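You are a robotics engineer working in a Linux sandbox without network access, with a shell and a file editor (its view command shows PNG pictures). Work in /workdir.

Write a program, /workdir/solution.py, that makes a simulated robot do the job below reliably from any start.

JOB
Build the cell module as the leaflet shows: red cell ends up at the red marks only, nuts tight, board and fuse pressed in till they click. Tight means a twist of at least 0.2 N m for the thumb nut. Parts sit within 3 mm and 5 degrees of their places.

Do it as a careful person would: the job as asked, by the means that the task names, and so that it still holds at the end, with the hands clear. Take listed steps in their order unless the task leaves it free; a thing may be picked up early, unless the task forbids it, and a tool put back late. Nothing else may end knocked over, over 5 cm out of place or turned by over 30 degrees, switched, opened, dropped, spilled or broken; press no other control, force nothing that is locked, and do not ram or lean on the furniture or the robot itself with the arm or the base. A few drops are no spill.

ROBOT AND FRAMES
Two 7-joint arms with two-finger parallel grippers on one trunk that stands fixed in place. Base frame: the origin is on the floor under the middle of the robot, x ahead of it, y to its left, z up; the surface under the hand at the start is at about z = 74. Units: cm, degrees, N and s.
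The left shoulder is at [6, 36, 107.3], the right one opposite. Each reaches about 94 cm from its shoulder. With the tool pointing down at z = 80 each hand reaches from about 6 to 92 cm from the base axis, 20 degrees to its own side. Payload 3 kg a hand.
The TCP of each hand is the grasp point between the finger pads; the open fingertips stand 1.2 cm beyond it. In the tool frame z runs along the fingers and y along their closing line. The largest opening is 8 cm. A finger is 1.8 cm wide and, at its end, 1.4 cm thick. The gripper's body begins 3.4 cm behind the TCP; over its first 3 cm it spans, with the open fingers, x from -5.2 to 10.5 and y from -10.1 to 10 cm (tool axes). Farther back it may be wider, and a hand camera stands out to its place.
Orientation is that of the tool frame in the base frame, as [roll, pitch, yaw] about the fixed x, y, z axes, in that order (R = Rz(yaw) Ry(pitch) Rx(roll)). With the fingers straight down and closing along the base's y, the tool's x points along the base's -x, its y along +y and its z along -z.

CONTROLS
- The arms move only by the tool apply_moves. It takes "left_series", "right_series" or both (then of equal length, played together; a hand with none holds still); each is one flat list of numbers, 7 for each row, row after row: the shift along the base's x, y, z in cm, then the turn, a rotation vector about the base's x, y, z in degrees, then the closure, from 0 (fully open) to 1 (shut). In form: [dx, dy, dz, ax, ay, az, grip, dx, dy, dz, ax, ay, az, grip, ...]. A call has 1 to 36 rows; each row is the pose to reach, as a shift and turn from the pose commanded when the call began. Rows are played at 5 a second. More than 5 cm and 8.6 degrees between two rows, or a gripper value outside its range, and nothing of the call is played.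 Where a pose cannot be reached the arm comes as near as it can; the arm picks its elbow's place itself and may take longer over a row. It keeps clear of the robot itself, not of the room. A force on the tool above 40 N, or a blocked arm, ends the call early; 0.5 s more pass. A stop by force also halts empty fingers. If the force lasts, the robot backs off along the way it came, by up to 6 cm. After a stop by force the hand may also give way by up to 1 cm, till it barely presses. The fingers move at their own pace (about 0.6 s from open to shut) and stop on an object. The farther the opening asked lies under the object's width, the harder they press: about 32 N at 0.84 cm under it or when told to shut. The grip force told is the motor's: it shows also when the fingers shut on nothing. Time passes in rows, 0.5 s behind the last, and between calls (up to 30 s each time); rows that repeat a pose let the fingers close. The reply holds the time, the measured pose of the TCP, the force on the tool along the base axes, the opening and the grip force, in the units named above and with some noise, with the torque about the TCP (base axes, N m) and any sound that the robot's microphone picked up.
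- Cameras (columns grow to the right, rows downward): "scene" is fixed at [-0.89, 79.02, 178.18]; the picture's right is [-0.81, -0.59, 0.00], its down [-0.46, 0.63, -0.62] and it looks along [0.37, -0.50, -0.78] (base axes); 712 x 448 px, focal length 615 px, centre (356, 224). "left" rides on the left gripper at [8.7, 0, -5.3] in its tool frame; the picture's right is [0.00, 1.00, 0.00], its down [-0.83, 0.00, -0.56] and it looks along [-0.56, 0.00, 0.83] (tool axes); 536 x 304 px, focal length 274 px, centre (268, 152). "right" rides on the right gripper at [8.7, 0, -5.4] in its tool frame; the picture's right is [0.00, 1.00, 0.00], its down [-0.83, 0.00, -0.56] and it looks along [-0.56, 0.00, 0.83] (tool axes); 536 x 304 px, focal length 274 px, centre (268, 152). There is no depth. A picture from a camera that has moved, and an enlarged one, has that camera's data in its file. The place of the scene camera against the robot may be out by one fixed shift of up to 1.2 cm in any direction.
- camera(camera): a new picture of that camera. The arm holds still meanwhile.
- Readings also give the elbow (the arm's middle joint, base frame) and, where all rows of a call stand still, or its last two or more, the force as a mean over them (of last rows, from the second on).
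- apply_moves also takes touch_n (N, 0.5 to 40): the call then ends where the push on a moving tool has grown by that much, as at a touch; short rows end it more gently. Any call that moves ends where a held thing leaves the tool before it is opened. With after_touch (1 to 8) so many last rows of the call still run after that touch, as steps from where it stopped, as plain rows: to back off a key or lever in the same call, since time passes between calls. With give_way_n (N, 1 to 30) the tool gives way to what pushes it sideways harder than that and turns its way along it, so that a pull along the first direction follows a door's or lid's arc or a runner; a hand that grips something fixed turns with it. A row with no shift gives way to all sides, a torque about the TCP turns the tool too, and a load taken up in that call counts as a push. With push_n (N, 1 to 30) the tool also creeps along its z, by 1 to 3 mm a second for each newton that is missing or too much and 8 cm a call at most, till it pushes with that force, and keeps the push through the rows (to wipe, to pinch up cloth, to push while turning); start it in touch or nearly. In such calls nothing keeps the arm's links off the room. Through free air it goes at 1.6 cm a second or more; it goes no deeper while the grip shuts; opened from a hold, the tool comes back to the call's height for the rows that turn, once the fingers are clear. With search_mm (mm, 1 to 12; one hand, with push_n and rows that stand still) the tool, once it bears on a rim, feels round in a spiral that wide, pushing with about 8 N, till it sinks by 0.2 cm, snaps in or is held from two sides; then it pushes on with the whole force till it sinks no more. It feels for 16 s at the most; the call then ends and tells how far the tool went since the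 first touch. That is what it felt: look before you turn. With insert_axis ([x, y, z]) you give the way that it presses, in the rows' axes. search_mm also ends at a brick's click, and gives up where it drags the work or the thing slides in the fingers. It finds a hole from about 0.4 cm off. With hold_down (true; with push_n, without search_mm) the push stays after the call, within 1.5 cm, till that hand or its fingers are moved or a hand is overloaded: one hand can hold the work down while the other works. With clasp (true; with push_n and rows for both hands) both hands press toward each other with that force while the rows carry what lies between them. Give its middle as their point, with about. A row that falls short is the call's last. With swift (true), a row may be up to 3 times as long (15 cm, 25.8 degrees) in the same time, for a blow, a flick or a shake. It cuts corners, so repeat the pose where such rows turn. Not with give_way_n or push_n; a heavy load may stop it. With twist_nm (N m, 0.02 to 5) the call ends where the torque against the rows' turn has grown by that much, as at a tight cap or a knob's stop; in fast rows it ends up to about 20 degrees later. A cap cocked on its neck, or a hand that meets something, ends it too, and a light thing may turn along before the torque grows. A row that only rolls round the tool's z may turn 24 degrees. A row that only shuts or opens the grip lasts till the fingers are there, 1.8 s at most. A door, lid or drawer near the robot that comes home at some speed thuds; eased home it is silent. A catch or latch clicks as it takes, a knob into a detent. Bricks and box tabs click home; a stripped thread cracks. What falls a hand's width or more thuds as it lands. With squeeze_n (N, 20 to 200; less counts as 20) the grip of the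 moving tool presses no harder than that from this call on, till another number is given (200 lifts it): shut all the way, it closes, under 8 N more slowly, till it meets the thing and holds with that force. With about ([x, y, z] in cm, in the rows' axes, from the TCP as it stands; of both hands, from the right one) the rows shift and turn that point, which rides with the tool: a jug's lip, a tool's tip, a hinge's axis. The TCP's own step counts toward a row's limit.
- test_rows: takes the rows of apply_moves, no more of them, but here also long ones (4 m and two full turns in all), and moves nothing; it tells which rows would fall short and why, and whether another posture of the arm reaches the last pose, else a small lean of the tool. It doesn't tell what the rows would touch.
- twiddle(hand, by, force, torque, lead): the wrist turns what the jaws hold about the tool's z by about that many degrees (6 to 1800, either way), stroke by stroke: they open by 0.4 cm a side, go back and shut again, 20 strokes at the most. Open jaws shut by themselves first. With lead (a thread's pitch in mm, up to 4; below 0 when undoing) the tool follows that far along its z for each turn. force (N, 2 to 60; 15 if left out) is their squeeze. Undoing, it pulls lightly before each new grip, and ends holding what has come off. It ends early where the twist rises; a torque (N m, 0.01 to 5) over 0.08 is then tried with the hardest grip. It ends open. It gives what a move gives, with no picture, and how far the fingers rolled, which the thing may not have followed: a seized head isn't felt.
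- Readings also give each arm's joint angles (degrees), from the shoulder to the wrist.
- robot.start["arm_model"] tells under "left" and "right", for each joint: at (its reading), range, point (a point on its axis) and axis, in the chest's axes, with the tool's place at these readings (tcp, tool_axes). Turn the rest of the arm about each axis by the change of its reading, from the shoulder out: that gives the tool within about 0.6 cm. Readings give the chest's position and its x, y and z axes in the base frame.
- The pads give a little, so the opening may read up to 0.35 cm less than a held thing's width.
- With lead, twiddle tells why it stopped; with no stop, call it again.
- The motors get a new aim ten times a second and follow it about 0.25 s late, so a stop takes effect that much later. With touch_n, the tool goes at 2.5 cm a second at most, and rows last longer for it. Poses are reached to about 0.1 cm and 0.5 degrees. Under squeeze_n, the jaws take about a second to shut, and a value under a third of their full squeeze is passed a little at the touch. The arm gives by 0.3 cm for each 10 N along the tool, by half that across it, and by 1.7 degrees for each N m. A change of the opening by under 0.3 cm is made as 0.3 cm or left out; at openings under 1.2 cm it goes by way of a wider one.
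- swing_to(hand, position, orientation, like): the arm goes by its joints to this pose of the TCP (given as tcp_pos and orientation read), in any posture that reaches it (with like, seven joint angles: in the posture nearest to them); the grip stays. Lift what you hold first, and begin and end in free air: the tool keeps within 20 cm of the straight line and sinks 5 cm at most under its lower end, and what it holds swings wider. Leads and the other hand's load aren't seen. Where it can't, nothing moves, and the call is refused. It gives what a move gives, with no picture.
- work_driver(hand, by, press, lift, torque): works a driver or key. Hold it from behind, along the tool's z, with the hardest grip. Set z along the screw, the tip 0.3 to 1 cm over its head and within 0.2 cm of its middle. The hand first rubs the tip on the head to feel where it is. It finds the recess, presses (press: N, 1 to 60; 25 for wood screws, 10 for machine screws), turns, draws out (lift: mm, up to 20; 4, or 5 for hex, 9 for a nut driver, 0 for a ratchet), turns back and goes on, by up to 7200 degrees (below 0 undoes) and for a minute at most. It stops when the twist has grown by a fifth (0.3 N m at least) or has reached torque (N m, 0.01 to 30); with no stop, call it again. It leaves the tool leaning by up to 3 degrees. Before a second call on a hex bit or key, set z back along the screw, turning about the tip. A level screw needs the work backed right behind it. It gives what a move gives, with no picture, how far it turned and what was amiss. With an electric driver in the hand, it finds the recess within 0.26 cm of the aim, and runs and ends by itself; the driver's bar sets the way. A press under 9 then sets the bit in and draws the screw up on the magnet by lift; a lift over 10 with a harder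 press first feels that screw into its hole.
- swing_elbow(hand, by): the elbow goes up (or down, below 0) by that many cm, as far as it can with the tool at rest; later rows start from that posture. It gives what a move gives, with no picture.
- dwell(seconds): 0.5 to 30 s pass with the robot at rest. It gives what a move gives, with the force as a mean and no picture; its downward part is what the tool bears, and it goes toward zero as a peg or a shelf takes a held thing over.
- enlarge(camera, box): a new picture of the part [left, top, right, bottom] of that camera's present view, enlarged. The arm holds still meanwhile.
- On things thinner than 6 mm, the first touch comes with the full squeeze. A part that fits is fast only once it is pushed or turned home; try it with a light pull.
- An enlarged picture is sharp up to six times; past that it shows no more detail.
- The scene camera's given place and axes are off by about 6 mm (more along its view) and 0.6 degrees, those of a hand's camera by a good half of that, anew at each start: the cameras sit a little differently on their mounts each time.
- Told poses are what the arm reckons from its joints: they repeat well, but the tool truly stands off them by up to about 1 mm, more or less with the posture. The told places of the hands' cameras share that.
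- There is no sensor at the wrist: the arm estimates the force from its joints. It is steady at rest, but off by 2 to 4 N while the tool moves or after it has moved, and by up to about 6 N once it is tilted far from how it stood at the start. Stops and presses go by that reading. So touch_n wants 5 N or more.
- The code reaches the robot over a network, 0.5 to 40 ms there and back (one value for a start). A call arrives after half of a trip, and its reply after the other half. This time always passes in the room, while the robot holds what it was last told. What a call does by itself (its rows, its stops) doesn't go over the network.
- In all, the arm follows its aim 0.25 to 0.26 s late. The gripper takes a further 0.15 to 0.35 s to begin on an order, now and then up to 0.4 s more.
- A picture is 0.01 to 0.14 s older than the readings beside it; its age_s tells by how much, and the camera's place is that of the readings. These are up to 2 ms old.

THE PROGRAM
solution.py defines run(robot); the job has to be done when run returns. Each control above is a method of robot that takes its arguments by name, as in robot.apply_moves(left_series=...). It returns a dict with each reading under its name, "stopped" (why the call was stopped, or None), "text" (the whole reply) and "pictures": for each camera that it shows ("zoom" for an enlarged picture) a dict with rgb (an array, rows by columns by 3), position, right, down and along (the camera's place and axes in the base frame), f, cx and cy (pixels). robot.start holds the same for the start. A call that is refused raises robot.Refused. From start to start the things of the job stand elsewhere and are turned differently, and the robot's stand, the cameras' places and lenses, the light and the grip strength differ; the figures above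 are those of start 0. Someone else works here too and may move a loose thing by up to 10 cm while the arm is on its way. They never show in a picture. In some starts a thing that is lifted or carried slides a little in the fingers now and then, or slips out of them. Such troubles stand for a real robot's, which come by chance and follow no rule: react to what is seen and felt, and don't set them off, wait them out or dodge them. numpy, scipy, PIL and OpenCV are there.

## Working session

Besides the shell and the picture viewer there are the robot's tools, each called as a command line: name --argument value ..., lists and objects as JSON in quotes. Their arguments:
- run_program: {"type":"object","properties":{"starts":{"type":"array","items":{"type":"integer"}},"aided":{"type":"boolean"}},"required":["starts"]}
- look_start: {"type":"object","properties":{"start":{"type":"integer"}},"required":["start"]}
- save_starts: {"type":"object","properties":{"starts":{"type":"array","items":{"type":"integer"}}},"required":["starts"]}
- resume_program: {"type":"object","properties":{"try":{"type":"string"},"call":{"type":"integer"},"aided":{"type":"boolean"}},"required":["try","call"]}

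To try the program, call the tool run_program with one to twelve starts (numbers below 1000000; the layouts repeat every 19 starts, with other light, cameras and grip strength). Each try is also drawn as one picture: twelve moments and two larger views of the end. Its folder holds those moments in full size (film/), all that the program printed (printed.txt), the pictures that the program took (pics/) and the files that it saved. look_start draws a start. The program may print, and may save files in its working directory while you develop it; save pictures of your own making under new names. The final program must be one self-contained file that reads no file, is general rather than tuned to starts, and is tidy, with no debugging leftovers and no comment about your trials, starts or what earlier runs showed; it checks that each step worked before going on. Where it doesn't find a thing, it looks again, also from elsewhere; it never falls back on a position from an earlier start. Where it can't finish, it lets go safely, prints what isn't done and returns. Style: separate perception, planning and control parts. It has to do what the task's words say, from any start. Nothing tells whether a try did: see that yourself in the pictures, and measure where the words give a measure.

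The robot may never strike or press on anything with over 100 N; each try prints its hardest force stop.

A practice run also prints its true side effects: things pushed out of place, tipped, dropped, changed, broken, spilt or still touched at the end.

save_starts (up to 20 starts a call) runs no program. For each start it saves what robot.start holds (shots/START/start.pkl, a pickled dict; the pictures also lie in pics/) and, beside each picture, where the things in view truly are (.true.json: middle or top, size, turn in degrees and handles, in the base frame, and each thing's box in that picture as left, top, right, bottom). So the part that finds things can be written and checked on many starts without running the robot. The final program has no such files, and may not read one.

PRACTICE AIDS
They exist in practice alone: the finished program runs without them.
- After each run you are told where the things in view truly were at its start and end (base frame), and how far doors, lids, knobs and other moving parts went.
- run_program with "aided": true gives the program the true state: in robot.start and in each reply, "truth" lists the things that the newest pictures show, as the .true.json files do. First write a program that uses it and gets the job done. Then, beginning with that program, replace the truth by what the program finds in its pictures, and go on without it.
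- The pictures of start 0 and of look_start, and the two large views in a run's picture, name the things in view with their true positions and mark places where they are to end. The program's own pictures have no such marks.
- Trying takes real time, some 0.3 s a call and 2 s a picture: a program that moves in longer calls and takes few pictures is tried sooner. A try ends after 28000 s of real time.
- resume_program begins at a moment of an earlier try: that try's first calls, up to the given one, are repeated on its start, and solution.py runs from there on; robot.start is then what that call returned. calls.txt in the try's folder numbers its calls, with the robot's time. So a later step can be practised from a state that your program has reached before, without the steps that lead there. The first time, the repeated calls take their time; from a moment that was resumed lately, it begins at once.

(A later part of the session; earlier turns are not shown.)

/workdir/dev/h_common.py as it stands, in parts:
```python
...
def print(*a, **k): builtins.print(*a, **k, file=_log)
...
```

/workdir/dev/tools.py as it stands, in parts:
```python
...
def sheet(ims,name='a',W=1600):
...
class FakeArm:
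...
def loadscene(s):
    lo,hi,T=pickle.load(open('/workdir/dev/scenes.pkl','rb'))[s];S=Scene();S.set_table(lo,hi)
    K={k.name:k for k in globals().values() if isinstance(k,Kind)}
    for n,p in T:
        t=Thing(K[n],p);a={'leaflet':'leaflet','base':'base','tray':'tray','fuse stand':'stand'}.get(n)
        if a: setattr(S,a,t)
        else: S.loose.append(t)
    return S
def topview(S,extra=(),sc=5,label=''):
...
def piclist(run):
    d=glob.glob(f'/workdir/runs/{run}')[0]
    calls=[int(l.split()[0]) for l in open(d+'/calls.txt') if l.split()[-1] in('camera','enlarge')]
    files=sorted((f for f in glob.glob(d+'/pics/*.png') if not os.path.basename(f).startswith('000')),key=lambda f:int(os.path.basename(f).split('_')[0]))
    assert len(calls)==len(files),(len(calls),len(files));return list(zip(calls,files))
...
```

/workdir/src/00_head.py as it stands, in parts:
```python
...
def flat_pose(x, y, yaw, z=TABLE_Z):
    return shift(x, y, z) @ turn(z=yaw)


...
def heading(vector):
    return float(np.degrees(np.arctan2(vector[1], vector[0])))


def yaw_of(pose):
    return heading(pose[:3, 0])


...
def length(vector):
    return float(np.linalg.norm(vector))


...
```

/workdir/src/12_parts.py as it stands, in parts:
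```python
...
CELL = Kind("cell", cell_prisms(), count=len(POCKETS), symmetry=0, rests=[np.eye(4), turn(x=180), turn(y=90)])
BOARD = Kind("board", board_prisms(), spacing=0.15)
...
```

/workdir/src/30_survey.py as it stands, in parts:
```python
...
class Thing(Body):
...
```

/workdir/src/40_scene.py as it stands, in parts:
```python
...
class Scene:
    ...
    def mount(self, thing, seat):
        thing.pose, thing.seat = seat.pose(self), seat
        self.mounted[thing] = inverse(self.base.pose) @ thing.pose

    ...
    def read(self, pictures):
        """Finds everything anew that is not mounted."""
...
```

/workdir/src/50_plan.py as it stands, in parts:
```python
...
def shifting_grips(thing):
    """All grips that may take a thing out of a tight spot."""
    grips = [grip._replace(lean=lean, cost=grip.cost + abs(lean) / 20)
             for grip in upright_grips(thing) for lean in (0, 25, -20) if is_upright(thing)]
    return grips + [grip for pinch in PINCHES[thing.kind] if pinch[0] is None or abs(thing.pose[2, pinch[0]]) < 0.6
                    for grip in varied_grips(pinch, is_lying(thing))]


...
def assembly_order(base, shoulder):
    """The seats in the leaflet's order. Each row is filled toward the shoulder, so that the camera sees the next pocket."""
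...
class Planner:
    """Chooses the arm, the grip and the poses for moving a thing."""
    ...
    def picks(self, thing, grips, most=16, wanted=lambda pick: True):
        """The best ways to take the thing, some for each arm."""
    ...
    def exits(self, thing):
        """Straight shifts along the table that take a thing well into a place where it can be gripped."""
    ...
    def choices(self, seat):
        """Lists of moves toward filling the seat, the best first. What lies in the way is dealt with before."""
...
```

```bash
cd /workdir && cat dev/tools.py dev/t_astray.py dev/t_plan.py dev/res.sh dev/build.sh dev/h2.py; ls dev
```

```text
import glob,pickle,json,sys,time,os
for f in sorted(glob.glob('/workdir/src/*.py')): exec(compile(open(f).read(),f,'exec'))
np.set_printoptions(precision=3,suppress=True,linewidth=160)
def loadpic(run,n,mount=None):
    f=glob.glob(f'/workdir/runs/{run}*/pics/{n:03d}_*.png')[0]
    c=json.load(open(f[:-4]+'.json'));c['rgb']=cv2.imread(f)[...,::-1].copy()
    return Picture(c,mount or Mount())
def loadlog(s): return pickle.load(open(glob.glob(f'/workdir/runs/00[67]_start{s}/log.pkl')[0],'rb'))
def draw(pic,bodies,others=(),sc=2,crop=True,rot=True,gamma=0.75):
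    im=cv2.resize(pic.rgb[...,::-1],None,fx=sc,fy=sc,interpolation=cv2.INTER_CUBIC)
    im=(255*(im/255.)**gamma).astype(np.uint8);al=[]
    for b in bodies:
        e=Edges(pic,b,[*bodies,*others]);e.match(3);er=e.errors()[0];px,_=e.locate();al.append(px)
        for p,f,r in zip(px,e.found,er):
            cv2.circle(im,(int(p[0]*sc),int(p[1]*sc)),1,(0,255,0) if f and abs(r)<1.2 else (255,0,255),-1)
    al=np.vstack(al)
    if crop and len(al):
        a=np.maximum(0,(al.min(0)-12)*sc).astype(int);b=((al.max(0)+12)*sc).astype(int);im=im[a[1]:b[1],a[0]:b[0]]
    return im[::-1,::-1].copy() if rot else im
def sheet(ims,name='a',W=1600):
    rows=[];row=[];w=0
    for im in ims:
        if row and w+im.shape[1]>W: rows.append(row);row=[];w=0
        row.append(im);w+=im.shape[1]
    rows.append(row);W=max(sum(i.shape[1] for i in r) for r in rows);out=[]
    for r in rows:
        H=max(i.shape[0] for i in r);M=np.zeros((H,W,3),np.uint8);x=0
        for i in r: M[:i.shape[0],x:x+i.shape[1]]=i;x+=i.shape[1]
        out.append(M)
    cv2.imwrite(f'/workdir/v/{name}.png',np.vstack(out))
def ortho(pic,pose,xr,yr,s=40,gamma=0.65):
    xs=np.arange(xr[0],xr[1],1/s);ys=np.arange(yr[1],yr[0],-1/s);X,Y=np.meshgrid(xs,ys)
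    uv=(pic.project(apply(pose,np.stack([X,Y,0*X],-1)))-.5).astype(np.float32)
    im=cv2.remap(pic.rgb[...,::-1].copy(),uv[...,0],uv[...,1],cv2.INTER_CUBIC);im=(255*(im/255.)**gamma).astype(np.uint8)
    for x in range(int(np.ceil(xr[0])),int(xr[1])+1):
        cv2.putText(im,str(x),(int((x-xr[0])*s)-4,10),0,.35,(0,255,255),1)
        for y in range(int(np.ceil(yr[0])),int(yr[1])+1): cv2.drawMarker(im,(int(round((x-xr[0])*s)),int(round((yr[1]-y)*s))),(0,255,255),0,5)
    for y in range(int(np.ceil(yr[0])),int(yr[1])+1): cv2.putText(im,str(y),(0,int((yr[1]-y)*s)+4),0,.35,(0,255,255),1)
    return im
def refine(maker,par,free,groups,iters=5,reach0=8,spacing=.25,verbose=True,mounts=False):
    """groups: list of (pictures, body, body spread, others). Refines geometry parameters."""
    def pts(sh,ref):
        out=[]
        for (s,e,*_),(s0,e0,*_) in zip(sh.edges,ref.edges):
            n=max(1,round(length(e0-s0)/spacing));out.append(s+(e-s)*((np.arange(n)+.5)/n)[:,None])
        return np.vstack(out)
    for it in range(iters):
        sh=Shape(maker(**par),spacing);D=[(pts(Shape(maker(**{**par,k:par[k]+1e-3}),spacing),sh)-sh.points)/1e-3 for k in free]
        mts=list({id(p.mount):p.mount for g in groups for p in g[0]}.values()) if mounts else [];reach=max(2.5,reach0*0.65**it);n=len(free)+6*len(groups)+6*len(mts);S=[];Er=[];W=[]
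        pri=np.concatenate([np.full(len(free),1/.3**2)]+[1/np.square(g[2]) for g in groups]+[1/np.square([.5]*3+[.5]*3) for m in mts])
        for gi,(pics,b,sp,oth) in enumerate(groups):
            b.shape=sh
            for p in pics:
                e=Edges(p,b,oth);e.match(reach);er,jb,jc=e.errors();J=np.zeros((len(er),n))
                for k in range(len(free)): J[:,k]=(jb[:,:3]*D[k][e.index]).sum(1)
                if mts: J[:,len(free)+6*len(groups)+6*mts.index(p.mount):][:,:6]=jc
                J[:,len(free)+6*gi:][:,:6]=jb;S.append(J);Er.append(er);W.append(e.found*e.trust)
        J=np.vstack(S);er=np.concatenate(Er);w0=np.concatenate(W);x=np.zeros(n)
        for soft in(1,.6,.4,.3,.3):
            w=w0/(1+((er-J@x)/(soft*reach))**2)**2;x=np.linalg.solve(J.T@(J*w[:,None])+np.diag(pri),J.T@(w*er))
        for k,m in enumerate(mts): m.pose=nudged(m.pose,x[len(free)+6*len(groups)+6*k:][:6])
        for k,name in enumerate(free): par[name]+=x[k]
        for gi,g in enumerate(groups): g[1].pose=nudged(g[1].pose,x[len(free)+6*gi:][:6])
    sh=Shape(maker(**par),spacing)
    for g in groups: g[1].shape=sh
    if verbose: print({k:round(float(v),3) for k,v in par.items()},'med err',np.median(np.abs(er-J@x)[w0>0]).round(2))
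def calib(s,side,extra=(),verbose=True):
    log,tr=loadlog(s);b=tr[0];m=Mount()
    pics=[Picture(c,m) for t,sd,c,_ in log if sd==side]
    for p in extra: p.mount=m
    pics+=list(extra)
    B=Body(BASE.shape,flat_pose(*b['centre'][:2],b['yaw']))
    sp={B:[.5,.5,.1,.05,.05,1],m:[.2,.2,.5]+[.3]*3}
    fit(pics,sp,reach=.6,rounds=6)
    sc=fit(pics,sp,reach=.1,rounds=3)
    if verbose: print(s,side,round(sc,2),B.position-[*b['centre'][:2],74],round(wrap(yaw_of(B.pose)-b['yaw']),2),offset_from(np.eye(4),m.pose))
    return m,B

def toolpose(r,side):
    T=shift(*r[side+'_tcp_pos']);T[:3,:3]=Rotation.from_euler('xyz',r[side+'_orientation'],degrees=True).as_matrix();return T
def wire(pic,bodies,sc=2,col=(0,255,0),im=None):
    if im is None: im=cv2.resize(pic.rgb[...,::-1],None,fx=sc,fy=sc,interpolation=cv2.INTER_CUBIC)
    for b in bodies:
        if not hasattr(b.shape,'points'): px=pic.project(apply(b.pose,b.shape.wire))
        else: px=Edges(pic,b,bodies).locate()[0]
        for p in px[pic.shows(px)]: im[int(p[1]*sc),int(p[0]*sc)]=col
    return im
class FakeArm:
    def __init__(s,side):
        st=pickle.load(open('/workdir/shots/0/start.pkl','rb'));s.side=side;s.parked=False;s.load=None
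        s.reach=Reach(st['arm_model'][side],np.array(st['chest position']))
def loadscene(s):
    lo,hi,T=pickle.load(open('/workdir/dev/scenes.pkl','rb'))[s];S=Scene();S.set_table(lo,hi)
    K={k.name:k for k in globals().values() if isinstance(k,Kind)}
    for n,p in T:
        t=Thing(K[n],p);a={'leaflet':'leaflet','base':'base','tray':'tray','fuse stand':'stand'}.get(n)
        if a: setattr(S,a,t)
        else: S.loose.append(t)
    return S
def topview(S,extra=(),sc=5,label=''):
    lo,hi=S.low-3,S.high+3;im=np.full((int((hi[0]-lo[0])*sc),int((hi[1]-lo[1])*sc),3),60,np.uint8)
    px=lambda p:np.int32(np.round(np.column_stack([(hi[1]-p[:,1])*sc,(hi[0]-p[:,0])*sc])*8))
    cv2.fillConvexPoly(im,px(np.array([[S.low[0],S.low[1]],[S.low[0],S.high[1]],[S.high[0],S.high[1]],[S.high[0],S.low[1]]])),(162,135,102),shift=3)
    L=[]
    for t in S.things():
        for p in t.shape.prisms:
            c=apply(t.pose@p.pose,[(*o,z) for o in p.outline for z in(p.low,p.high)]);L.append((c[:,2].max(),c,p.paint))
    for _,c,pa in sorted(L,key=lambda x:x[0]): cv2.fillConvexPoly(im,cv2.convexHull(px(c)),PAINTS[pa][0][::-1],cv2.LINE_AA,3)
    for t in extra:
        for p in t.shape.prisms[:-1]:
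            c=apply(t.pose@p.pose,[(*o,z) for o in p.outline for z in(p.low,p.high)]);cv2.polylines(im,[cv2.convexHull(px(c))],True,(0,255,255),1,cv2.LINE_AA,3)
    cv2.putText(im,str(label),(4,16),0,.6,(0,255,255),2);return im
KINDS={k.name:k for k in list(globals().values()) if isinstance(k,Kind)}
def loadstate(run,n):
    st=pickle.load(open(glob.glob(f'/workdir/runs/{run}*/state{n:04d}.pkl')[0],'rb'));S=Scene();T=lambda t:t and Thing(KINDS[t[0]],t[1])
    S.set_table(st['low'],st['high']);S.leaflet,S.base,S.tray,S.stand=map(T,st['fixed']);S.loose=list(map(T,st['loose']))
    N={t.name:t for t in assembly_order(S.base,np.array([6,36,107.]))}
    for t,n in zip(st['mounted'],st['seats']): S.mount(T(t),N[n])
    return S,st,[N[n] for n in st['order']]
def runpics(run,st,nums):
    out=[]
    for n in nums:
        f=glob.glob(f'/workdir/runs/{run}*/pics/{n:03d}_*.png')[0];a=st['arms'][int('right' in f)];m=Mount();m.pose=a['mount']
        p=loadpic(run,n,m);p.riders=[Body(finger_shape(8.),p.told@inverse(CAMERA))];out.append(p)
    return out
def piclist(run):
    d=glob.glob(f'/workdir/runs/{run}')[0]
    calls=[int(l.split()[0]) for l in open(d+'/calls.txt') if l.split()[-1] in('camera','enlarge')]
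    files=sorted((f for f in glob.glob(d+'/pics/*.png') if not os.path.basename(f).startswith('000')),key=lambda f:int(os.path.basename(f).split('_')[0]))
    assert len(calls)==len(files),(len(calls),len(files));return list(zip(calls,files))
def picsafter(run,n,st,upto):
    out=[]
    for c,f in piclist(run):
        if n<c<=upto:
            a=st['arms'][int('right' in f)];m=Mount();m.pose=a['mount'];d=json.load(open(f[:-4]+'.json'));d['rgb']=cv2.imread(f)[...,::-1].copy()
            p=Picture(d,m);p.riders=[Body(finger_shape(8.),p.told@inverse(CAMERA))];out.append(p)
    return out
# t_astray.py RUNGLOB...: repeats the surveys in which something was astray
import sys,re;A=sys.argv[1:];sys.argv=['x'];__name__='x'
exec(open('/workdir/dev/show.py').read())
import builtins
for g in A:
  for d in sorted(glob.glob('/workdir/runs/'+g)):
    L=open(d+'/log.txt').read().split('\n');run=os.path.basename(d)
    for i,l in enumerate(L):
        if l.startswith('== recover'):
            j=next((k for k in range(i+1,len(L)) if L[k].startswith('==')),None)
            if not j or not any('astray' in x for x in L[i:j]): continue
            n,upto=(int(re.search(r'call (\d+)',L[k]).group(1)) for k in(i,j))
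            try: S,st,_=loadstate(run,n);pics=picsafter(run,n,st,upto)
            except Exception as e: builtins.print(run,n,'skip',repr(e));continue
            pics=[p for p in pics if p.focal<400][:6]
            if any(a['load'] for a in st['arms']) or len(pics)<4: continue
            S2,_,_=loadstate(run,upto);print=lambda *a,**k:None
            for t in S.loose: t.astray=abs(wrap(4*tilt_of(t.pose)))>40 or lowest(t)>75
            t0=time.time();S.read(pics);print=builtins.print
            f=lambda t:'%s %s %d%s'%(t.kind.name,np.round(outline(t).mean(0),1),tilt_of(t.pose),'*' if t.astray else '')
            same=lambda a,b:a.kind is b.kind and length(a.position-b.position)<.4 and abs(tilt_of(a.pose)-tilt_of(b.pose))<6
            print(run,n,'%.0fs'%(time.time()-t0),'NEW',[f(t) for t in S.loose if not any(same(t,o) for o in S2.loose)],'OLD',[f(t) for t in S2.loose if not any(same(t,o) for o in S.loose)],'astray',[f(t) for t in S.loose if t.astray],flush=True)
exec(open('/workdir/dev/tools.py').read())
arms=[FakeArm('left'),FakeArm('right')]
for s in map(int,sys.argv[1:]):
    S=loadscene(s);txt=[];T0=time.time()
    for seat in assembly_order(S.base,arms[0].reach.shoulder):
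        w=[]
        for k in range(5):
            t0=time.time();ms=next((m for m in Planner(S,arms,[]).choices(seat) if m),None)
            if not ms: w.append('NONE %.0fs'%(time.time()-t0));break
            m=min(ms,key=lambda m:m.cost)
            if not isinstance(m,Move) or isinstance(m.goal,Pick): w.append('NONE '+type(m).__name__);break
            g=m.grip;m.thing.pose=m.goal
            if m.seat is seat:
                S.loose.remove(m.thing);S.mount(m.thing,seat)
                w.append(m.arm.side[0].upper()+('%.0f'%m.cost if m.cost>2.5 else ''));break
            w.append('%s(%s l%d a%d c%.1f)'%(m.arm.side[0],'st' if m.seat else '%.0f,%.0f'%tuple(m.goal[:2,3]),g.lean,g.askew,m.cost))
        txt.append(('' if seat.kind is CELL else ' '+seat.kind.name[:4]+':')+''.join(w))
        if w[-1][0]=='N' and seat.kind is BAR: break
    print(s,'%.0fs'%(time.time()-T0),''.join(txt),flush=True)
#!/bin/bash
# res.sh RUNDIR N [more seats] [harness]: build for resume_program
cd /workdir; f=runs/$1/state$(printf %04d $2).pkl
k=$(python3 -c "import pickle;print(len(pickle.load(open('$f','rb'))['mounted']))")
dev/build.sh ${4:-h2} $((k+${3:-1})) $f | grep -v "UNDEFINED PRE"
#!/bin/bash
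# build.sh [harness [upto [state.pkl]]]: solution.py = src/*.py (+ dev harness); without harness the #D lines are stripped
cd /workdir
if [ -n "$1" ]; then cat src/*.py dev/h_common.py dev/$1.py > solution.py; echo "UPTO=${2:-99}" >> solution.py
  if [ -n "$3" ]; then python3 -c "import sys,zlib,base64;print('STATE=',base64.b64encode(zlib.compress(open(sys.argv[1],'rb').read())))" $3 >> solution.py; fi
else cat src/*.py | grep -v '#D$' > solution.py; fi
python3 dev/lint.py; wc -l solution.py
def run(robot):
    t0=time.time();robot,job,done=begin(robot);adv,rec,fas=job.advance,job.recover,job.fasten
    class Done(Exception): pass
    def head(seat,tag):
        save_state(job,robot,0)
        k=[s.name for s in job.seats].index(seat.name)
        if k>=UPTO: raise Done
        print('==',k,tag,seat.name,'call',robot.n,'real %.0f'%(time.time()-t0))
    def advance(seat,**kw): head(seat,'');adv(seat,**kw)
    def fasten(seat): head(seat,'fasten');fas(seat)
    def recover(n):
        save_state(job,robot,-1);print('== recover',n,'call',robot.n);recs.append(n)
        if len(recs)>globals().get('MOSTREC',14): raise Done
        rec(n);print('   loose',[(t.kind.name,*np.round(t.position,1).tolist(),round(tilt_of(t.pose))) for t in job.scene.loose])
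    recs=[];job.advance,job.recover,job.fasten=advance,recover,fasten
    if done<0:
        for n in range(1,7):
            try: job.recover(n); break
            except Lost as lost: print('Looking again for',lost)
    if 'PRE' in globals(): PRE(job)
    try: job.build();save_state(job,robot,0);job.work_left() or job.review();job.leave()
    except Done: pass
    builtins.print('END call',robot.n,'real %.0f'%(time.time()-t0),'recoveries',len(recs),[s.name for s in job.work_left()][:1])
build.sh
ed.py
ends.py
fault.sh
h1.py
h2.py
h3.py
h4.py
h5.py
h6.py
h_common.py
holds.sh
jl.py
lib0.py
lint.py
log.sh
m1r.pkl
m2.py
m3.py
m_base.py
meas.py
mont.py
polar.py
refit.py
res.sh
s1.py
s2.py
scenes.pkl
show.py
show2.py
stats.py
sum.sh
t_99.py
t_99b.py
t_astray.py
t_ba.py
t_base.py
t_base2.py
t_cell.py
t_col.py
t_fing.py
t_held.py
t_hem.py
t_hit.py
t_l2.py
t_leaf.py
t_plan.py
t_ref.py
t_reg.py
t_reg2.py
t_scenes.py
t_shove.py
t_stuck.py
t_stuck2.py
t_stuck3.py
t_survey.py
t_tmp.py
t_x.py
tools.py
```

```bash
cd /workdir && cat src/40_scene.py
```

```text
MOUNT_DOUBT = [0.3, 0.3, 0.5, 0.3, 0.3, 0.3]
ALL_CELLS = Shape([box(-8.6, 8.6, -3.1, 3.1, CELL_FOOT, CELL_FOOT + CELL_LENGTH, "unknown")])
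OVER_SEATS = Shape([box(-11.3, 11.3, -3.3, 3.3, 1.5, 14.0, "unknown")])


class Scene:
    """What is known of the table and the things on it."""

    def __init__(self):
        self.low = self.high = None
        self.room, self.loose, self.mounted = [], [], {}
        self.shunned = []  # spots of the table on which a thing could not be put down
        self.cramped = []  # places of things beside which the fingers met something
        self.leaflet = self.base = self.tray = self.stand = None

    def set_table(self, low, high):
        """Keeps the hands off the wall behind the table and off whatever stands beside it."""
        self.low, self.high = low, high
        zones = [box(high[0] + 0.5, high[0] + 20, low[1] - 20, high[1] + 20, 0, 60, "unknown"),
                 box(low[0], high[0], low[1] - 25, low[1] - 3.4, 0, 12, "unknown"),
                 box(low[0], high[0], high[1] + 3.4, high[1] + 25, 0, 8, "unknown")]
        self.room = [Body(Shape([zone]), shift(z=TABLE_Z)) for zone in zones]

    def things(self, *without):
        fixed = [self.leaflet, self.base, self.tray, self.stand]
        return [thing for thing in [*fixed, *self.mounted, *self.loose] if thing and thing not in without]

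    def mount(self, thing, seat):
        thing.pose, thing.seat = seat.pose(self), seat
        self.mounted[thing] = inverse(self.base.pose) @ thing.pose

    def empty(self, seats):
        return [seat for seat in seats if not any(thing.seat is seat for thing in self.mounted)]

    def unmount(self, thing):
        del self.mounted[thing]
        thing.seat = None
        self.loose.append(thing)

    def in_the_way(self):
        """The loose things that reach into the room over the seats."""
        room = Body(OVER_SEATS, self.base.pose)
        return [thing for thing in self.loose if separation(thing, room) < 0]

    def note_places(self):
        """Keeps the mounted parts where they were measured on the base; the pockets tell that best for the cells."""
        self.mounted = {thing: thing.seat.relative if thing.kind is CELL else inverse(self.base.pose) @ thing.pose
                        for thing in self.mounted}
        self.keep_together(self.base)

    def keep_together(self, leader):
        """Moves the whole module along with one of its parts."""
        self.base.pose = leader.pose @ inverse(self.mounted.get(leader, np.eye(4)))
        for thing, relative in self.mounted.items():
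            thing.pose = self.base.pose @ relative

    def mounted_of(self, kind):
        return [thing for thing in self.mounted if thing.kind is kind]

    def lying_on_top(self):
        """The strips or the bar, while nothing holds them down or covers them."""
        if self.mounted_of(NUT) or self.in_the_way():
            return []
        return self.mounted_of(BAR) or self.mounted_of(SHORT_STRIP) + self.mounted_of(LONG_STRIP)

    def brink(self, spots):
        """Grows from 0 for spots of the table that are far from its open edges."""
        inside = np.minimum(np.min(spots - self.low, axis=-1), self.high[1] - spots[..., 1])
        return np.maximum(14.0 - inside, 0.0) ** 2 / 16

    def floor(self, pose):
        """The height over the table of what a thing would stand on there."""
        on_tray = self.tray and (np.abs(apply(inverse(self.tray.pose), pose[:3, 3])[:2]) < TRAY.shape.high[:2]).all()
        return TRAY_FLOOR if on_tray else 0.0

    def module_kind(self, vague=()):
        """The base with all that is mounted on it, as one kind. The edges of the vague kinds are left out."""
        prisms = [prism._replace(pose=relative @ prism.pose, sharp=prism.sharp and thing.kind not in vague)
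                  for thing, relative in self.mounted.items() for prism in thing.shape.prisms]
        return Kind("module", BASE.shape.prisms + prisms, spacing=0.25) if prisms else BASE

    def read_frame(self, pictures):
        """Finds the table, the leaflet and the module. Gives the search, to go on with."""
        finder = Finder(pictures)
        self.set_table(*finder.find_table())
        self.leaflet, module = (next(iter(finder.find(kind, 1, least_share=0.1)), None) for kind in (LEAFLET, self.module_kind()))
        if self.mounted and not module:  # something may cover it
            covered = Thing(self.module_kind(), self.base.pose)
            if fit(pictures, {covered: resting_doubt(covered, 0.3)}, finder.drawn) > 0.2:
                module = covered
                finder.add(module)
        if not self.leaflet or not module:
            raise Lost("the base" if self.leaflet else "the leaflet")
        if self.base and module.pose[:3, 0] @ self.base.pose[:3, 0] < 0:  # the close looks tell its ends apart better
            module.pose = module.pose @ turn(z=180)
        self.base = Thing(BASE, module.pose)
        self.keep_together(self.base)
        return finder

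    def read(self, pictures):
        """Finds everything anew that is not mounted."""
        finder = self.read_frame(pictures)
        self.tray = next(iter(finder.find(TRAY, 1)), None)
        before, self.loose, self.shunned = self.loose, [], []
        for kind in (BAR, LONG_STRIP, SHORT_STRIP, CELL, BOARD, STAND, FUSE, NUT):
            guesses = [self.stand.pose @ shift(z=STAND_TOP)] if kind is FUSE and self.stand else []
            guesses += [thing.pose for thing in before if thing.kind is kind and not thing.astray]
            found = finder.find(kind, self.missing(kind), self.floor, guesses) if self.missing(kind) else []
            if kind is STAND:
                self.stand = next(iter(found), None)
            else:
                self.loose += found
        print("   shares", np.array([agreement(pictures, [thing], self.things()) for thing in self.loose]))  #D
        doubtful = [thing for thing in self.loose if agreement(pictures, [thing], self.things()) < 0.55]
        self.loose = [thing for thing in self.loose if thing not in doubtful]
        finder = self.finder(pictures)
        for kind in PARTS:
            for _ in range(self.missing(kind)):
                thing = finder.find_astray(kind, [thing for thing in doubtful if thing.kind is kind and thing not in self.loose])
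                self.loose += [thing] if thing else []
        for thing in self.loose:
            keep_on_table(thing)

    def missing(self, kind):
        return kind.count - sum(thing.kind is kind for thing in [*self.mounted, *self.loose])

    def finder(self, pictures, *without, stride=1):
        """A search in which the known things are already drawn."""
        finder = Finder(pictures, stride)
        finder.narrow(self.low, self.high)
        for thing in self.things(*without):
            finder.add(thing, screen=thing is self.leaflet)
        return finder

    def fit_mount(self, mount, pictures, gauges):
        """Fits a camera's mount together with the base, from several beginnings, and gives the best agreement."""
        base, (x, y, _), yaw = self.base, self.base.position, yaw_of(self.base.pose)
        spreads, results = {base: [0.5, 0.5, 0.1, 0.1, 0.1, 1.0], mount: MOUNT_DOUBT}, []
        for reach, aside, spin in itertools.product((0.7, 1.2, 1.8), (0.0, 0.5, -0.5), (0, 180)):
            base.pose, mount.pose = flat_pose(x + aside, y + aside, yaw + spin), np.eye(4)
            fit(pictures, spreads, self.things(), reach, rounds=8, gauges=gauges)
            results.append((fit(pictures, spreads, self.things(), reach=0.1, rounds=3, gauges=gauges), base.pose, mount.pose))
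        print("   mounts", np.array([result[0] for result in results]))  #D
        share, pose, mount.pose = max(results, key=lambda result: result[0])
        base.pose = flat_pose(*pose[:2, 3], yaw_of(pose))
        return share

    def fit_held(self, picture, load, tool, widely):
        """Fits a thing between the fingers of the tool, and gives the agreement. To search widely is to try what
        it may have slid or swung to as well; that has to fit better, and to account for as much of the picture."""
        def fit_from(pose):
            load.pose = pose
            spreads = doubt(inverse(tool) @ pose, [0.08, 0.03, 0.15, 0.3, 1.5, 0.3], pivot=0.4 * UP)
            return fit([picture], {load: spreads}, self.things(), reach=0.2, rounds=8), load.pose

        def covered(pose):
            return max(gain(canvases, Body(load.shape, pose), mean=False), 1.0)

        expected, size = load.pose, load.shape.high - load.shape.low
        if not widely:
            return fit_from(expected)[0]
        canvases = self.finder([picture], stride=3).canvases
        slides = [tool[:3, :3] @ [x, 0.0, z] for x in np.arange(-1.25, 1.3, 0.25) for z in np.arange(-0.5, 1.3, 0.25)]
        slides += [step * expected[:3, size.argmax()] for step in np.arange(-0.7, 0.7, 0.3 / size.max()) * size.max()]
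        slid = sorted((shift(*slide) @ expected for slide in slides),
                      key=lambda pose: -covered(pose) * agreement([picture], [Body(load.shape, pose)], self.things(), 0.1))
        swung = hunt(canvases, load, doubt(inverse(tool) @ expected, [0.6, 0.03, 1.2, 0.5, 12.0, 0.5], pivot=0.4 * UP))
        results = [fit_from(pose) for pose in (expected, *slid[:6], swung)]
        most = max(covered(pose) for _, pose in results)
        scores = [share * min(1.2 * covered(pose) / most, 1.0) - min(0.12 * length(pose[:3, 3] - expected[:3, 3]), 0.2)
                  - length(rotation_between(expected, pose)) / 200 for share, pose in results]
        load.pose = results[np.argmax(scores)][1]
        return max(scores)

    def strange_area(self, picture, middle, radius):
        """The largest patch of table round a point, in square cm, that shows something where the scene has nothing."""
        canvas = Canvas(picture, stride=2)
        table_depth = canvas.depth.copy()
        for thing in self.things():
            canvas.draw(thing)
        spots = picture.on_level(canvas.pixels, TABLE_Z)[..., :2]
        bare = (canvas.depth == table_depth) & ((spots > self.low + 1) & (spots < self.high - 1)).all(-1) & (table_depth < 40)
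        bare = cv2.erode(np.uint8(bare), np.ones((7, 7), np.uint8)) * (np.linalg.norm(spots - middle[:2], axis=-1) < radius)
        strange = cv2.morphologyEx(bare * (canvas.explained < 0.04), cv2.MORPH_OPEN, np.ones((3, 3), np.uint8))
        count, labels = cv2.connectedComponents(strange)
        areas = np.square(table_depth * canvas.stride / picture.focal)
        return max((areas[labels == label].sum() for label in range(1, count)), default=0.0)
```

```bash
cd /workdir && cat > dev/t_1030.py <<'EOF'
exec(open('/workdir/dev/tools.py').read())
arms=[FakeArm('left'),FakeArm('right')]
S=loadscene(4);seats=assembly_order(S.base,arms[0].reach.shoulder)
print(S.low,S.high,S.leaflet.position,yaw_of(S.leaflet.pose))
for t in S.loose:
    if t.kind is not CELL: print(t.kind.name,t.position,yaw_of(t.pose))
for seat in seats[:18]:
    t=next(t for t in S.loose if t.kind is seat.kind);S.loose.remove(t);S.mount(t,seat)
b=next(t for t in S.loose if t.kind is BOARD);old=Thing(BOARD,b.pose)
b.pose=flat_pose(84.1,-23.1,-4)
cv2.imwrite('/workdir/v/a.png',topview(S,[old],sc=12))
P=Planner(S,arms,[])
t0=time.time();print('picks',len(P.picks(b,shifting_grips(b))),time.time()-t0)
print('exits',[ (round(heading(w)),round(length(w))) for w in P.exits(b)],time.time()-t0)
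for k,ms in enumerate(P.choices(seats[18])):
    print(k,len(ms),'%.0f'%(time.time()-t0),[(type(m).__name__,round(m.cost,1),m.arm.side,m.pick[:3,3]) for m in sorted(ms,key=lambda m:m.cost)[:3]])
EOF
python3 dev/t_1030.py; python3 - <<'EOF'
import re
L=open('/workdir/runs/087_start1030/calls.txt').read().split('\n')
print(' '.join(l.split()[0]+':'+l.split()[1].split('.')[0]+l.split()[-1][:2] for l in L[790:] if l))
EOF
```

```text
[ 40. -50.] [92.904 53.   ] [73.404  1.005 74.025] -0.2995561893261301
clamp bar [ 62.032 -27.49   74.073] -90.09185439804627
long strip [ 44.119 -15.59   73.989] -92.69282575695287
short strip [ 54.07  -27.728  73.981] 109.31070731911169
board [ 75.805 -27.422  73.984] -1.5000366172984787
fuse [ 69.192 -42.762  74.382] -87.17732452485144
nut [48.889 -0.347 73.991] -6.855421629188308
nut [ 50.14  -11.408  74.016] -5.272646579238466
picks 0 2.8274996280670166
exits [(-124, 12), (-120, 12), (-112, 12), (-108, 12), (-88, 12), (-84, 12), (-68, 12), (-116, 12), (-104, 12), (-96, 12), (-92, 12), (-80, 12), (-76, 12), (-72, 12), (-100, 12), (-168, 15), (-172, 15), (180, 15), (176, 15), (-176, 15), (-164, 15), (-160, 15), (-156, 15)] 16.689404487609863
0 0 17 []
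1 0 17 []
2 0 17 []
3 0 17 []
4 0 17 []
5 0 17 []
6 0 18 []
7 0 18 []
8 0 20 []
9 0 20 []
10 0 20 []
11 0 20 []
12 0 20 []
13 0 20 []
14 0 20 []
15 0 20 []
16 0 20 []
17 0 20 []
18 0 22 []
19 0 137 []
791:1530te 792:1534ap 793:1535ap 794:1537ap 795:1538ap 796:1544ap 797:1545ap 798:1548ap 799:1549ap 800:1550ap 801:1552ap 802:1553ap 803:1554ap 804:1558ap 805:1559ap 806:1561ap 807:1562ap 808:1566ap 809:1567ap 810:1568ap 811:1568te 812:1572ap 813:1573sw 814:1573te 815:1573te 816:1577ap 817:1577en 818:1577te 819:1580ap 820:1580en 821:1580te 822:1582ap 823:1583ap 824:1586ap 825:1587ap 826:1587ap 827:1588ap 828:1589ap 829:1591ap 830:1591ap 831:1593ap 832:1594ap 833:1595ap 834:1598ap 835:1599ap 836:1601ap 837:1602ap 838:1606ap 839:1607ap 840:1608ap 841:1610te 842:1610te 843:1615ap 844:1615ca 845:1615en 846:1615te 847:1617ap 848:1622ap 849:1624ap 850:1625ap 851:1626ap 852:1627ap 853:1629ap 854:1631dw 855:1631te 856:1637ap 857:1638ap 858:1639sw 859:1639te 860:1643ap 861:1643ca 862:1643te 863:1645ap 864:1645ca 865:1645te 866:1647ap 867:1647ca 868:1647te 869:1649ap 870:1650sw 871:1650te 872:1654ap 873:1654ca 874:1654te 875:1656ap 876:1656ca 877:1656te 878:1658ap 879:1658ca 880:1689ap 881:1690ap 882:1692dw 883:1692te 884:1695ap 885:1696sw 886:1696te 887:1699ap 888:1699ca 889:1699te 890:1701ap 891:1701ca 892:1701te 893:1703ap 894:1703ca 895:1703te 896:1706ap 897:1706sw 898:1706te 899:1710ap 900:1710ca 901:1710te 902:1712ap 903:1712ca 904:1712te 905:1714ap 906:1714ca 907:1745ap 908:1746ap 909:1746te 910:1747ap 911:1748sw 912:1748te 913:1750ap 914:1751sw 915:1754dw 916:1754te 917:1757ap 918:1757ca 919:1757te 920:1759ap 921:1759ca 922:1759te 923:1761ap 924:1762sw 925:1762te 926:1766ap 927:1766ca 928:1766te 929:1768ap 930:1768ca 931:1799ap 932:1800ap 933:1802dw 934:1802te 935:1804ap 936:1805sw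 937:1805te 938:1809ap 939:1809ca 940:1809te 941:1811ap 942:1811ca 943:1811te 944:1813ap 945:1813ca 946:1813te 947:1815ap 948:1816sw 949:1816te 950:1820ap 951:1820ca 952:1820te 953:1822ap 954:1822ca 955:1822te 956:1824ap 957:1824ca 958:1855ap 959:1855ap 960:1858dw 961:1858te 962:1860ap 963:1861sw 964:1861te 965:1865ap 966:1865ca 967:1865te 968:1867ap 969:1867ca 970:1867te 971:1869ap 972:1869ca 973:1869te 974:1871ap 975:1872sw 976:1872te 977:1876ap 978:1876ca 979:1876te 980:1878ap 981:1878ca 982:1878te 983:1880ap 984:1880ca 985:1911ap 986:1911ap 987:1911te 988:1913ap 989:1913sw 990:1913te 991:1916ap 992:1917sw 993:1919dw 994:1919te 995:1923ap 996:1923ca 997:1923te 998:1925ap 999:1925ca 1000:1925te 1001:1927ap 1002:1928sw 1003:1928te 1004:1931ap 1005:1931ca 1006:1931te 1007:1934ap 1008:1934ca 1009:1964ap 1010:1965ap 1011:1968dw 1012:1968te 1013:1970ap 1014:1971sw 1015:1971te 1016:1974ap 1017:1974ca 1018:1974te 1019:1977ap 1020:1977ca 1021:1977te 1022:1978ap 1023:1978ca 1024:1978te 1025:1981ap 1026:1982sw 1027:1982te 1028:1985ap 1029:1985ca 1030:1985te 1031:1988ap 1032:1988ca 1033:1988te 1034:1989ap 1035:1989ca 1036:2020ap 1037:2021ap 1038:2021te 1039:2022ap 1040:2023sw 1041:2023te 1042:2026ap 1043:2027sw
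```

View /workdir/v/a.png

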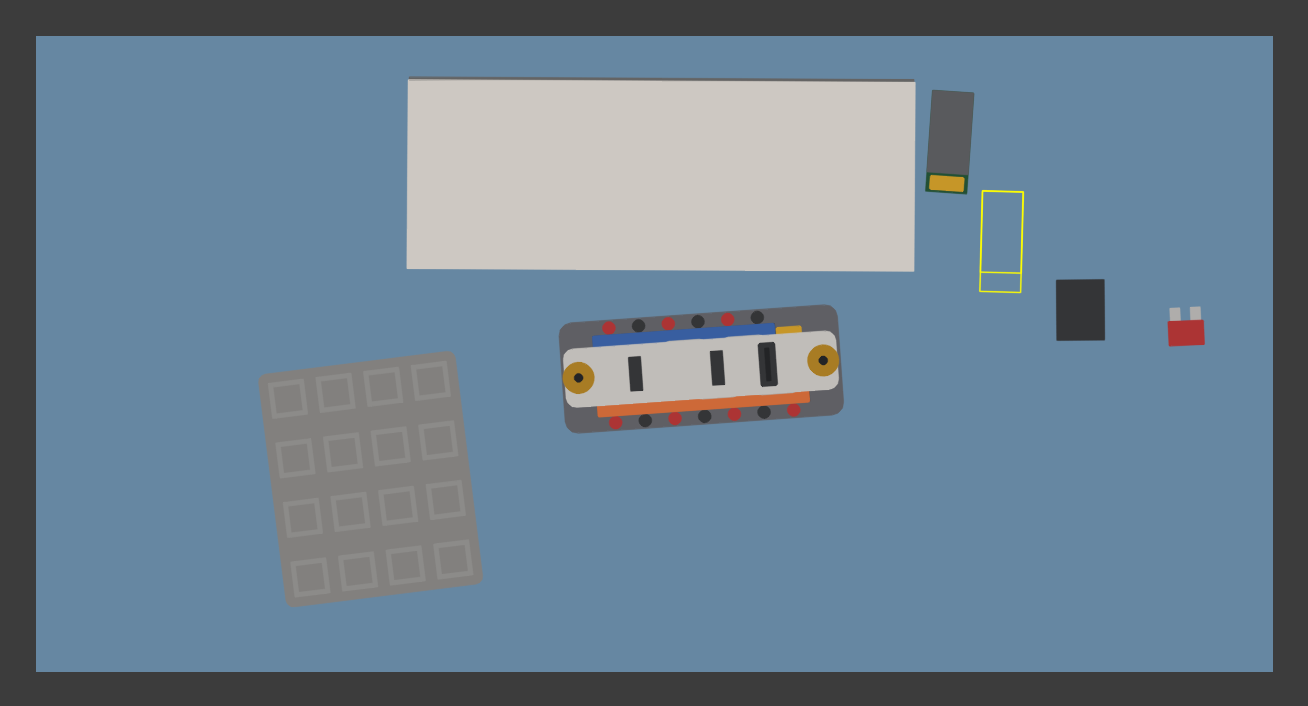

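```bash
cd /workdir && cat > dev/t_tmp.py <<'EOF'
exec(open('/workdir/dev/tools.py').read())
L=[(c,f) for c,f in piclist('087_start1030') if 843<c<880]
print(L)
ims=[]
for c,f in [L[0],L[1],L[-1]]:
    im=cv2.imread(f)[::-1,::-1];s=520/im.shape[1];im=cv2.resize(im,None,fx=s,fy=s);cv2.putText(im,str(c),(4,18),0,.6,(0,255,255),2);ims.append(im)
sheet(ims)
EOF
python3 dev/t_tmp.py; cat dev/t_stuck3.py; cat src/60_arm.py
```

```text
[(844, '/workdir/runs/087_start1030/pics/903_right.png'), (845, '/workdir/runs/087_start1030/pics/904_zoom.png'), (861, '/workdir/runs/087_start1030/pics/920_left.png'), (864, '/workdir/runs/087_start1030/pics/923_left.png'), (867, '/workdir/runs/087_start1030/pics/926_left.png'), (873, '/workdir/runs/087_start1030/pics/932_right.png'), (876, '/workdir/runs/087_start1030/pics/935_right.png'), (879, '/workdir/runs/087_start1030/pics/938_right.png')]
exec(open('/workdir/dev/tools.py').read())
S,st,seats=loadstate('080_start76',755);arms=[FakeArm(s) for s in('left','right')]
t=[t for t in S.loose if t.kind is CELL][0]
for way in (np.array([-3.4,-8.3,0]),np.array([-2.1,-11.8,0]),np.array([-0.1,-12,0]),np.array([-0.1,12,0])):
  for fingers,side in ((0.0,0),(8.0,1),(8.0,-1)):
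    for seed in (0,1):
        P=Planner(S,arms,[]);P.failed=[Shove(0,None,t,0,np.eye(4),np.eye(4))]*seed;t0=time.time()
        pose=P.pushing_pose(t,way,fingers,side)
        if pose is None: print(way,fingers,side,None);continue
        print(way,fingers,side,pose[:3,3],round(tilt_of(pose)),np.array([clearance(S,hand_at(shift(*s*unit(way))@pose,fingers),t) for s in np.arange(0,12,1.5)]),np.array([a.reach.strain(pose) for a in arms]),round(time.time()-t0))


# ======================================================================================
# Control
# ======================================================================================

TOUCH = 6.0  # the push at which a careful move stops


class Arm:
    """One arm with its gripper and camera."""

    def __init__(self, robot, side, scene):
        self.robot, self.side, self.scene = robot, side, scene
        self.reach = Reach(robot.start["arm_model"][side], np.array(robot.start["chest position"]))
        self.mount, self.parked = Mount(), False
        self.asked, self.load, self.grip, self.hold, self.clicked = 8.0, None, None, None, False
        self.read(robot.start)
        plain = robot.start["pictures"][side]
        self.focal, self.view_size = plain["f"], np.array(plain["rgb"].shape[1::-1])

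    def read(self, reply):
        self.opening, self.joints = reply[f"{self.side}_grip_width"], reply[f"{self.side}_joint angles"]
        self.upward_force, self.squeeze = reply[f"{self.side}_wrist_force"][2], reply[f"{self.side}_finger_force"]
        self.clicked |= any(sound in (reply.get("heard") or "") for sound in ("snap", "click"))
        self.reply, self.pose = reply, shift(*reply[f"{self.side}_tcp_pos"])
        self.pose[:3, :3] = Rotation.from_euler("xyz", reply[f"{self.side}_orientation"], degrees=True).as_matrix()
        if self.load:
            self.load.pose = self.pose @ self.hold

    def ask(self, control, **arguments):
        try:
            return getattr(self.robot, control)(**arguments)
        except self.robot.Refused as refusal:
            raise Lost(f"a way that the robot takes ({refusal})") from None

    def call(self, control, **arguments):
        """Uses a control that moves, and gives the reason for which it stopped early, if any."""
        reply = self.ask(control, **arguments)
        self.read(reply)
        if self.load and "left the tool" in (reply["stopped"] or ""):
            self.read(self.ask("dwell", seconds=1.0))
        if self.load and self.opening < 0.3:
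            name, self.load = self.load.kind.name, None
            raise Lost(f"the {name}, which slipped out of the fingers")
        return reply["stopped"]

    def series(self, poses):
        """The poses as rows; a turn that goes on past 180 degrees keeps its sense."""
        numbers, last = [], np.zeros(3)
        for pose in poses:
            spin = rotation_between(self.pose, pose)
            last = min((spin, spin - 360 * unit(spin)), key=lambda one: length(one - last))
            numbers += [*(pose[:3, 3] - self.pose[:3, 3]), *last, 1 - self.asked / 8]
        return {f"{self.side}_series": [float(number) for number in numbers]}

    def play(self, poses, **options):
        """Moves through the poses, in as many calls as it takes, until something stops it."""
        poses = list(poses)
        while poses:
            count = 1
            while count < min(36, len(poses)) and length(rotation_between(self.pose, poses[count])) < 170:
                count += 1
            stopped = self.call("apply_moves", **self.series(poses[:count]), **options)
            if stopped:
                return stopped
            poses = poses[count:]
        return None

    def can_follow(self, corners):
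        for coarseness in (1.0, 1.5, 2.5, 5.0):
            poses = [pose for start, end in zip([self.pose, *corners], corners)
                     for pose in self.reach.line(start, end, 5.0 * coarseness, 15.0 * coarseness)]
            if len(poses) <= 36:
                break
        return "fall short" not in self.ask("test_rows", **self.series(poses[:36]))["text"]

    def rows(self, corners):
        """Poses that lead from here through the corners, slowing down at each. What could roll away is carried slowly."""
        step = 1.3 if self.load and not self.load.kind.symmetry else 4.0
        lines = [self.reach.line(start, end, step, 8.0, eased=True) for start, end in zip([self.pose, *corners], corners)
                 if length(offset_from(start, end)) > 0.02]
        return sum(lines, []) + corners[-1:]

    def follow(self, corners):
        """Moves through free air from corner to corner."""
        self.parked = False
        stopped = self.play(self.rows(corners))
        if stopped or length(self.pose[:3, 3] - corners[-1][:3, 3]) > 1.0:
            print("   short", self.pose[:3, 3], corners[-1][:3, 3], self.joints, self.reply["text"][:200])  #D
            raise Lost(f"the way of the {self.side} arm, which was held up")

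    def carried(self):
        return Load(self.load.shape, self.hold) if self.load else None

    def way_to(self, goal, opening, then=()):
        """A clear route to the goal that the arm can follow, and go on from to further poses; or None."""
        options = routes(self.scene, self.reach, self.pose, goal, max(opening, self.opening), self.carried())
        return next((route for route in itertools.islice(options, 3) if self.can_follow([*route, *then])), None)

    def travel(self, goal, opening=None, route=None):
        """Goes up, across and down to the goal, and sets the empty fingers on the way across."""
        route = route or self.way_to(goal, opening or self.opening)
        if not route and not self.parked:
            self.park()
            route = self.way_to(goal, opening or self.opening)
        if not route:
            raise Lost(f"a way for the {self.side} arm")
        if opening is not None and not self.load:
            if route[0][2, 3] - self.pose[2, 3] > 2.0 and lowest(hand_at(self.pose, self.opening)) < TRAVEL_Z - 2.0:
                self.follow(route[:1])
            self.asked = opening
        self.follow(route)

    def withdraw(self):
        """Goes straight up to the height for travel, as far as it can."""
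        self.play(self.rows([above(self.pose, self.opening, self.carried())]))

    def swing(self, joints):
        pose = self.reach.tool_at(joints)
        self.call("swing_to", hand=self.side, position=pose[:3, 3].tolist(), like=joints.tolist(),
                  orientation=Rotation.from_matrix(pose[:3, :3]).as_euler("xyz", degrees=True).tolist())

    def is_twisted(self):
        """Whether the elbow or the forearm has wandered so far round that a joint may run out of range."""
        most = (90, 130) if self.load else (60, 75)
        return abs(self.joints[2]) > most[0] or abs(self.joints[4]) > most[1]

    def park(self):
        """Takes the hand up and aside. There a twisted upper arm is stood upright and turned back about itself."""
        goal = self.reach.tool_at(UPRIGHT)
        lifted = raised(self.pose, max(0.0, goal[2, 3] - self.pose[2, 3]))
        route = next(routes(self.scene, self.reach, self.pose, goal, self.opening, self.carried()), [lifted, goal])
        if self.can_follow(route):
            self.follow(route)
        else:
            self.untangle(goal)
        if abs(self.joints[2]) > 20:
            print("   unwind", self.side, self.joints)  #D
            twist = np.clip(self.joints[0] - UPRIGHT[0], -145, 145) * np.array([1, 0, -1, 0, 0, 0, 0])
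            self.swing(UPRIGHT + twist)
            for part in np.linspace(1.0, 0.0, int(abs(twist[0]) / 30) + 2)[1:-1]:
                self.swing(RESTING + part * twist)
        self.swing(RESTING)
        self.parked = True

    def untangle(self, goal):
        """Gets the hand up and toward the goal, however it has to turn for that, so that the joints can be swung."""
        for spot in (np.append(self.pose[:2, 3], goal[2, 3]), goal[:3, 3]):
            for _ in range(20):
                way = spot - self.pose[:3, 3]
                if length(way) > 3.0:
                    self.play(self.rows([shift(*way * min(1.0, 10.0 / length(way))) @ self.pose]))
                    print("   untangle", self.pose[:3, 3], self.joints)  #D

    def creep(self, goal, step, touch=TOUCH):
        """Goes straight to the goal in short steps. Tells whether it met something on the way."""
        return bool(self.play(self.reach.line(self.pose, goal, step, 1.0), touch_n=touch))

    def descend(self, goal):
        """Goes over the goal and down to it, and stops at anything that is unexpectedly there."""
        over = raised(goal, max(0.0, self.pose[2, 3] - goal[2, 3]))
        if length(offset_from(self.pose, over) / [1, 1, 1, 5, 5, 5]) > 0.15:
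            self.follow([over])
        if self.play(self.reach.line(self.pose, goal, 0.5, 2.0), touch_n=TOUCH + 3):
            raise Lost(f"what the {self.side} hand met on its way down")

    def push(self, forces, **options):
        """Pushes straight down with one force after the other, until something clicks; then eases off."""
        idle = self.upward_force
        for force in forces:
            if not self.clicked:
                self.play([self.pose] * 8, push_n=force, insert_axis=[0.0, 0.0, -1.0], **options)
                print("   push", force, self.clicked, self.pose[:3, 3], self.reply[self.side + "_wrist_force"], self.reply["text"].split("time_s")[0][:300].strip())  #D
        self.ease_off(idle)

    def ease_off(self, idle):
        """Lifts the hand until the force on it is about what it was while idle."""
        for _ in range(6):
            if self.upward_force - idle > 2.0:
                self.play([raised(self.pose, 0.03 * (self.upward_force - idle))] * 2)

    def screw(self, angle):
        """Turns the nut between the fingers on, lightly, and the open hand back again."""
        start, wrist, stopped = self.pose, self.joints[6], None
        while angle > 20 and not stopped:
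            stopped = self.call("twiddle", hand=self.side, by=min(angle, 720), lead=10 * THREAD_PITCH)
            print("   screw", angle, self.reply["fingers rolled"], self.reply["strokes"], self.pose[:3, 3], self.joints[6])  #D
            angle -= max(self.reply["fingers rolled"], 100)
        self.asked = self.opening
        about = self.reach.sense * (wrist - self.joints[6])
        back = about + wrap(yaw_of(inverse(self.pose) @ start) - about)
        self.play([self.pose @ turn(z=roll) for roll in np.linspace(0, back, int(abs(back) / 8) + 2)])

    def wring(self, middle, angle, **options):
        """One stroke on a nut with the hardest grip. Gives the grip's force, and whether the twist ended the stroke."""
        self.follow([middle @ turn(z=-angle / 2)])
        opening, idle = self.asked, self.upward_force
        self.set_opening(0.0)
        gripped, force = self.opening > NUT_RADIUS, self.squeeze
        stopped = gripped and self.play([self.pose @ turn(z=roll) for roll in np.arange(4.0, angle + 1, 4.0)], **options)
        print("   wring", angle, options, force, self.opening, bool(stopped), self.reply[self.side + "_wrist_force"], self.pose[2, 3] - middle[2, 3])  #D
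        if "push_n" in options:
            self.ease_off(idle)
        self.set_opening(opening)
        if not gripped:
            raise Lost("the nut")
        return force, bool(stopped)

    def set_opening(self, opening):
        self.asked = opening
        self.play([self.pose])

    def window(self, points, margin):
        """The part of the camera's view that holds the points, with a margin in cm round them."""
        size, seen = self.view_size, apply(inverse(self.pose @ CAMERA @ self.mount.pose), points)
        seen[:, 2] = np.maximum(seen[:, 2], 1.0)
        pixels = size / 2 + self.focal * seen[:, :2] / seen[:, 2:]
        border = margin * self.focal / seen[:, 2].mean()
        low, high = np.clip(pixels.min(0) - border, 0, size), np.clip(pixels.max(0) + border, 0, size)
        half = size / 2 * max(1 / 6, *((high - low) / size))
        middle = np.clip((low + high) / 2, half, size - half)
        return [float(edge) for edge in (*(middle - half), *(middle + half))]

    def look(self, points=None, margin=0.6):
        """A picture from the hand camera; of the given points alone, if there are any."""
        if points is None:
            data = self.ask("camera", camera=self.side)["pictures"][self.side]
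        else:
            data = self.ask("enlarge", camera=self.side, box=self.window(points, margin))["pictures"]["zoom"]
        data = {**data, "position": self.pose[:3, 3] + (told_pose(data) @ inverse(CAMERA))[:3, :3] @ CAMERA[:3, 3]}
        riders = [Body(finger_shape(round(self.opening, 1)), self.pose)]
        if self.load:
            riders.append(Thing(self.load.kind, self.load.pose))
        return Picture(data, self.mount, riders)
```

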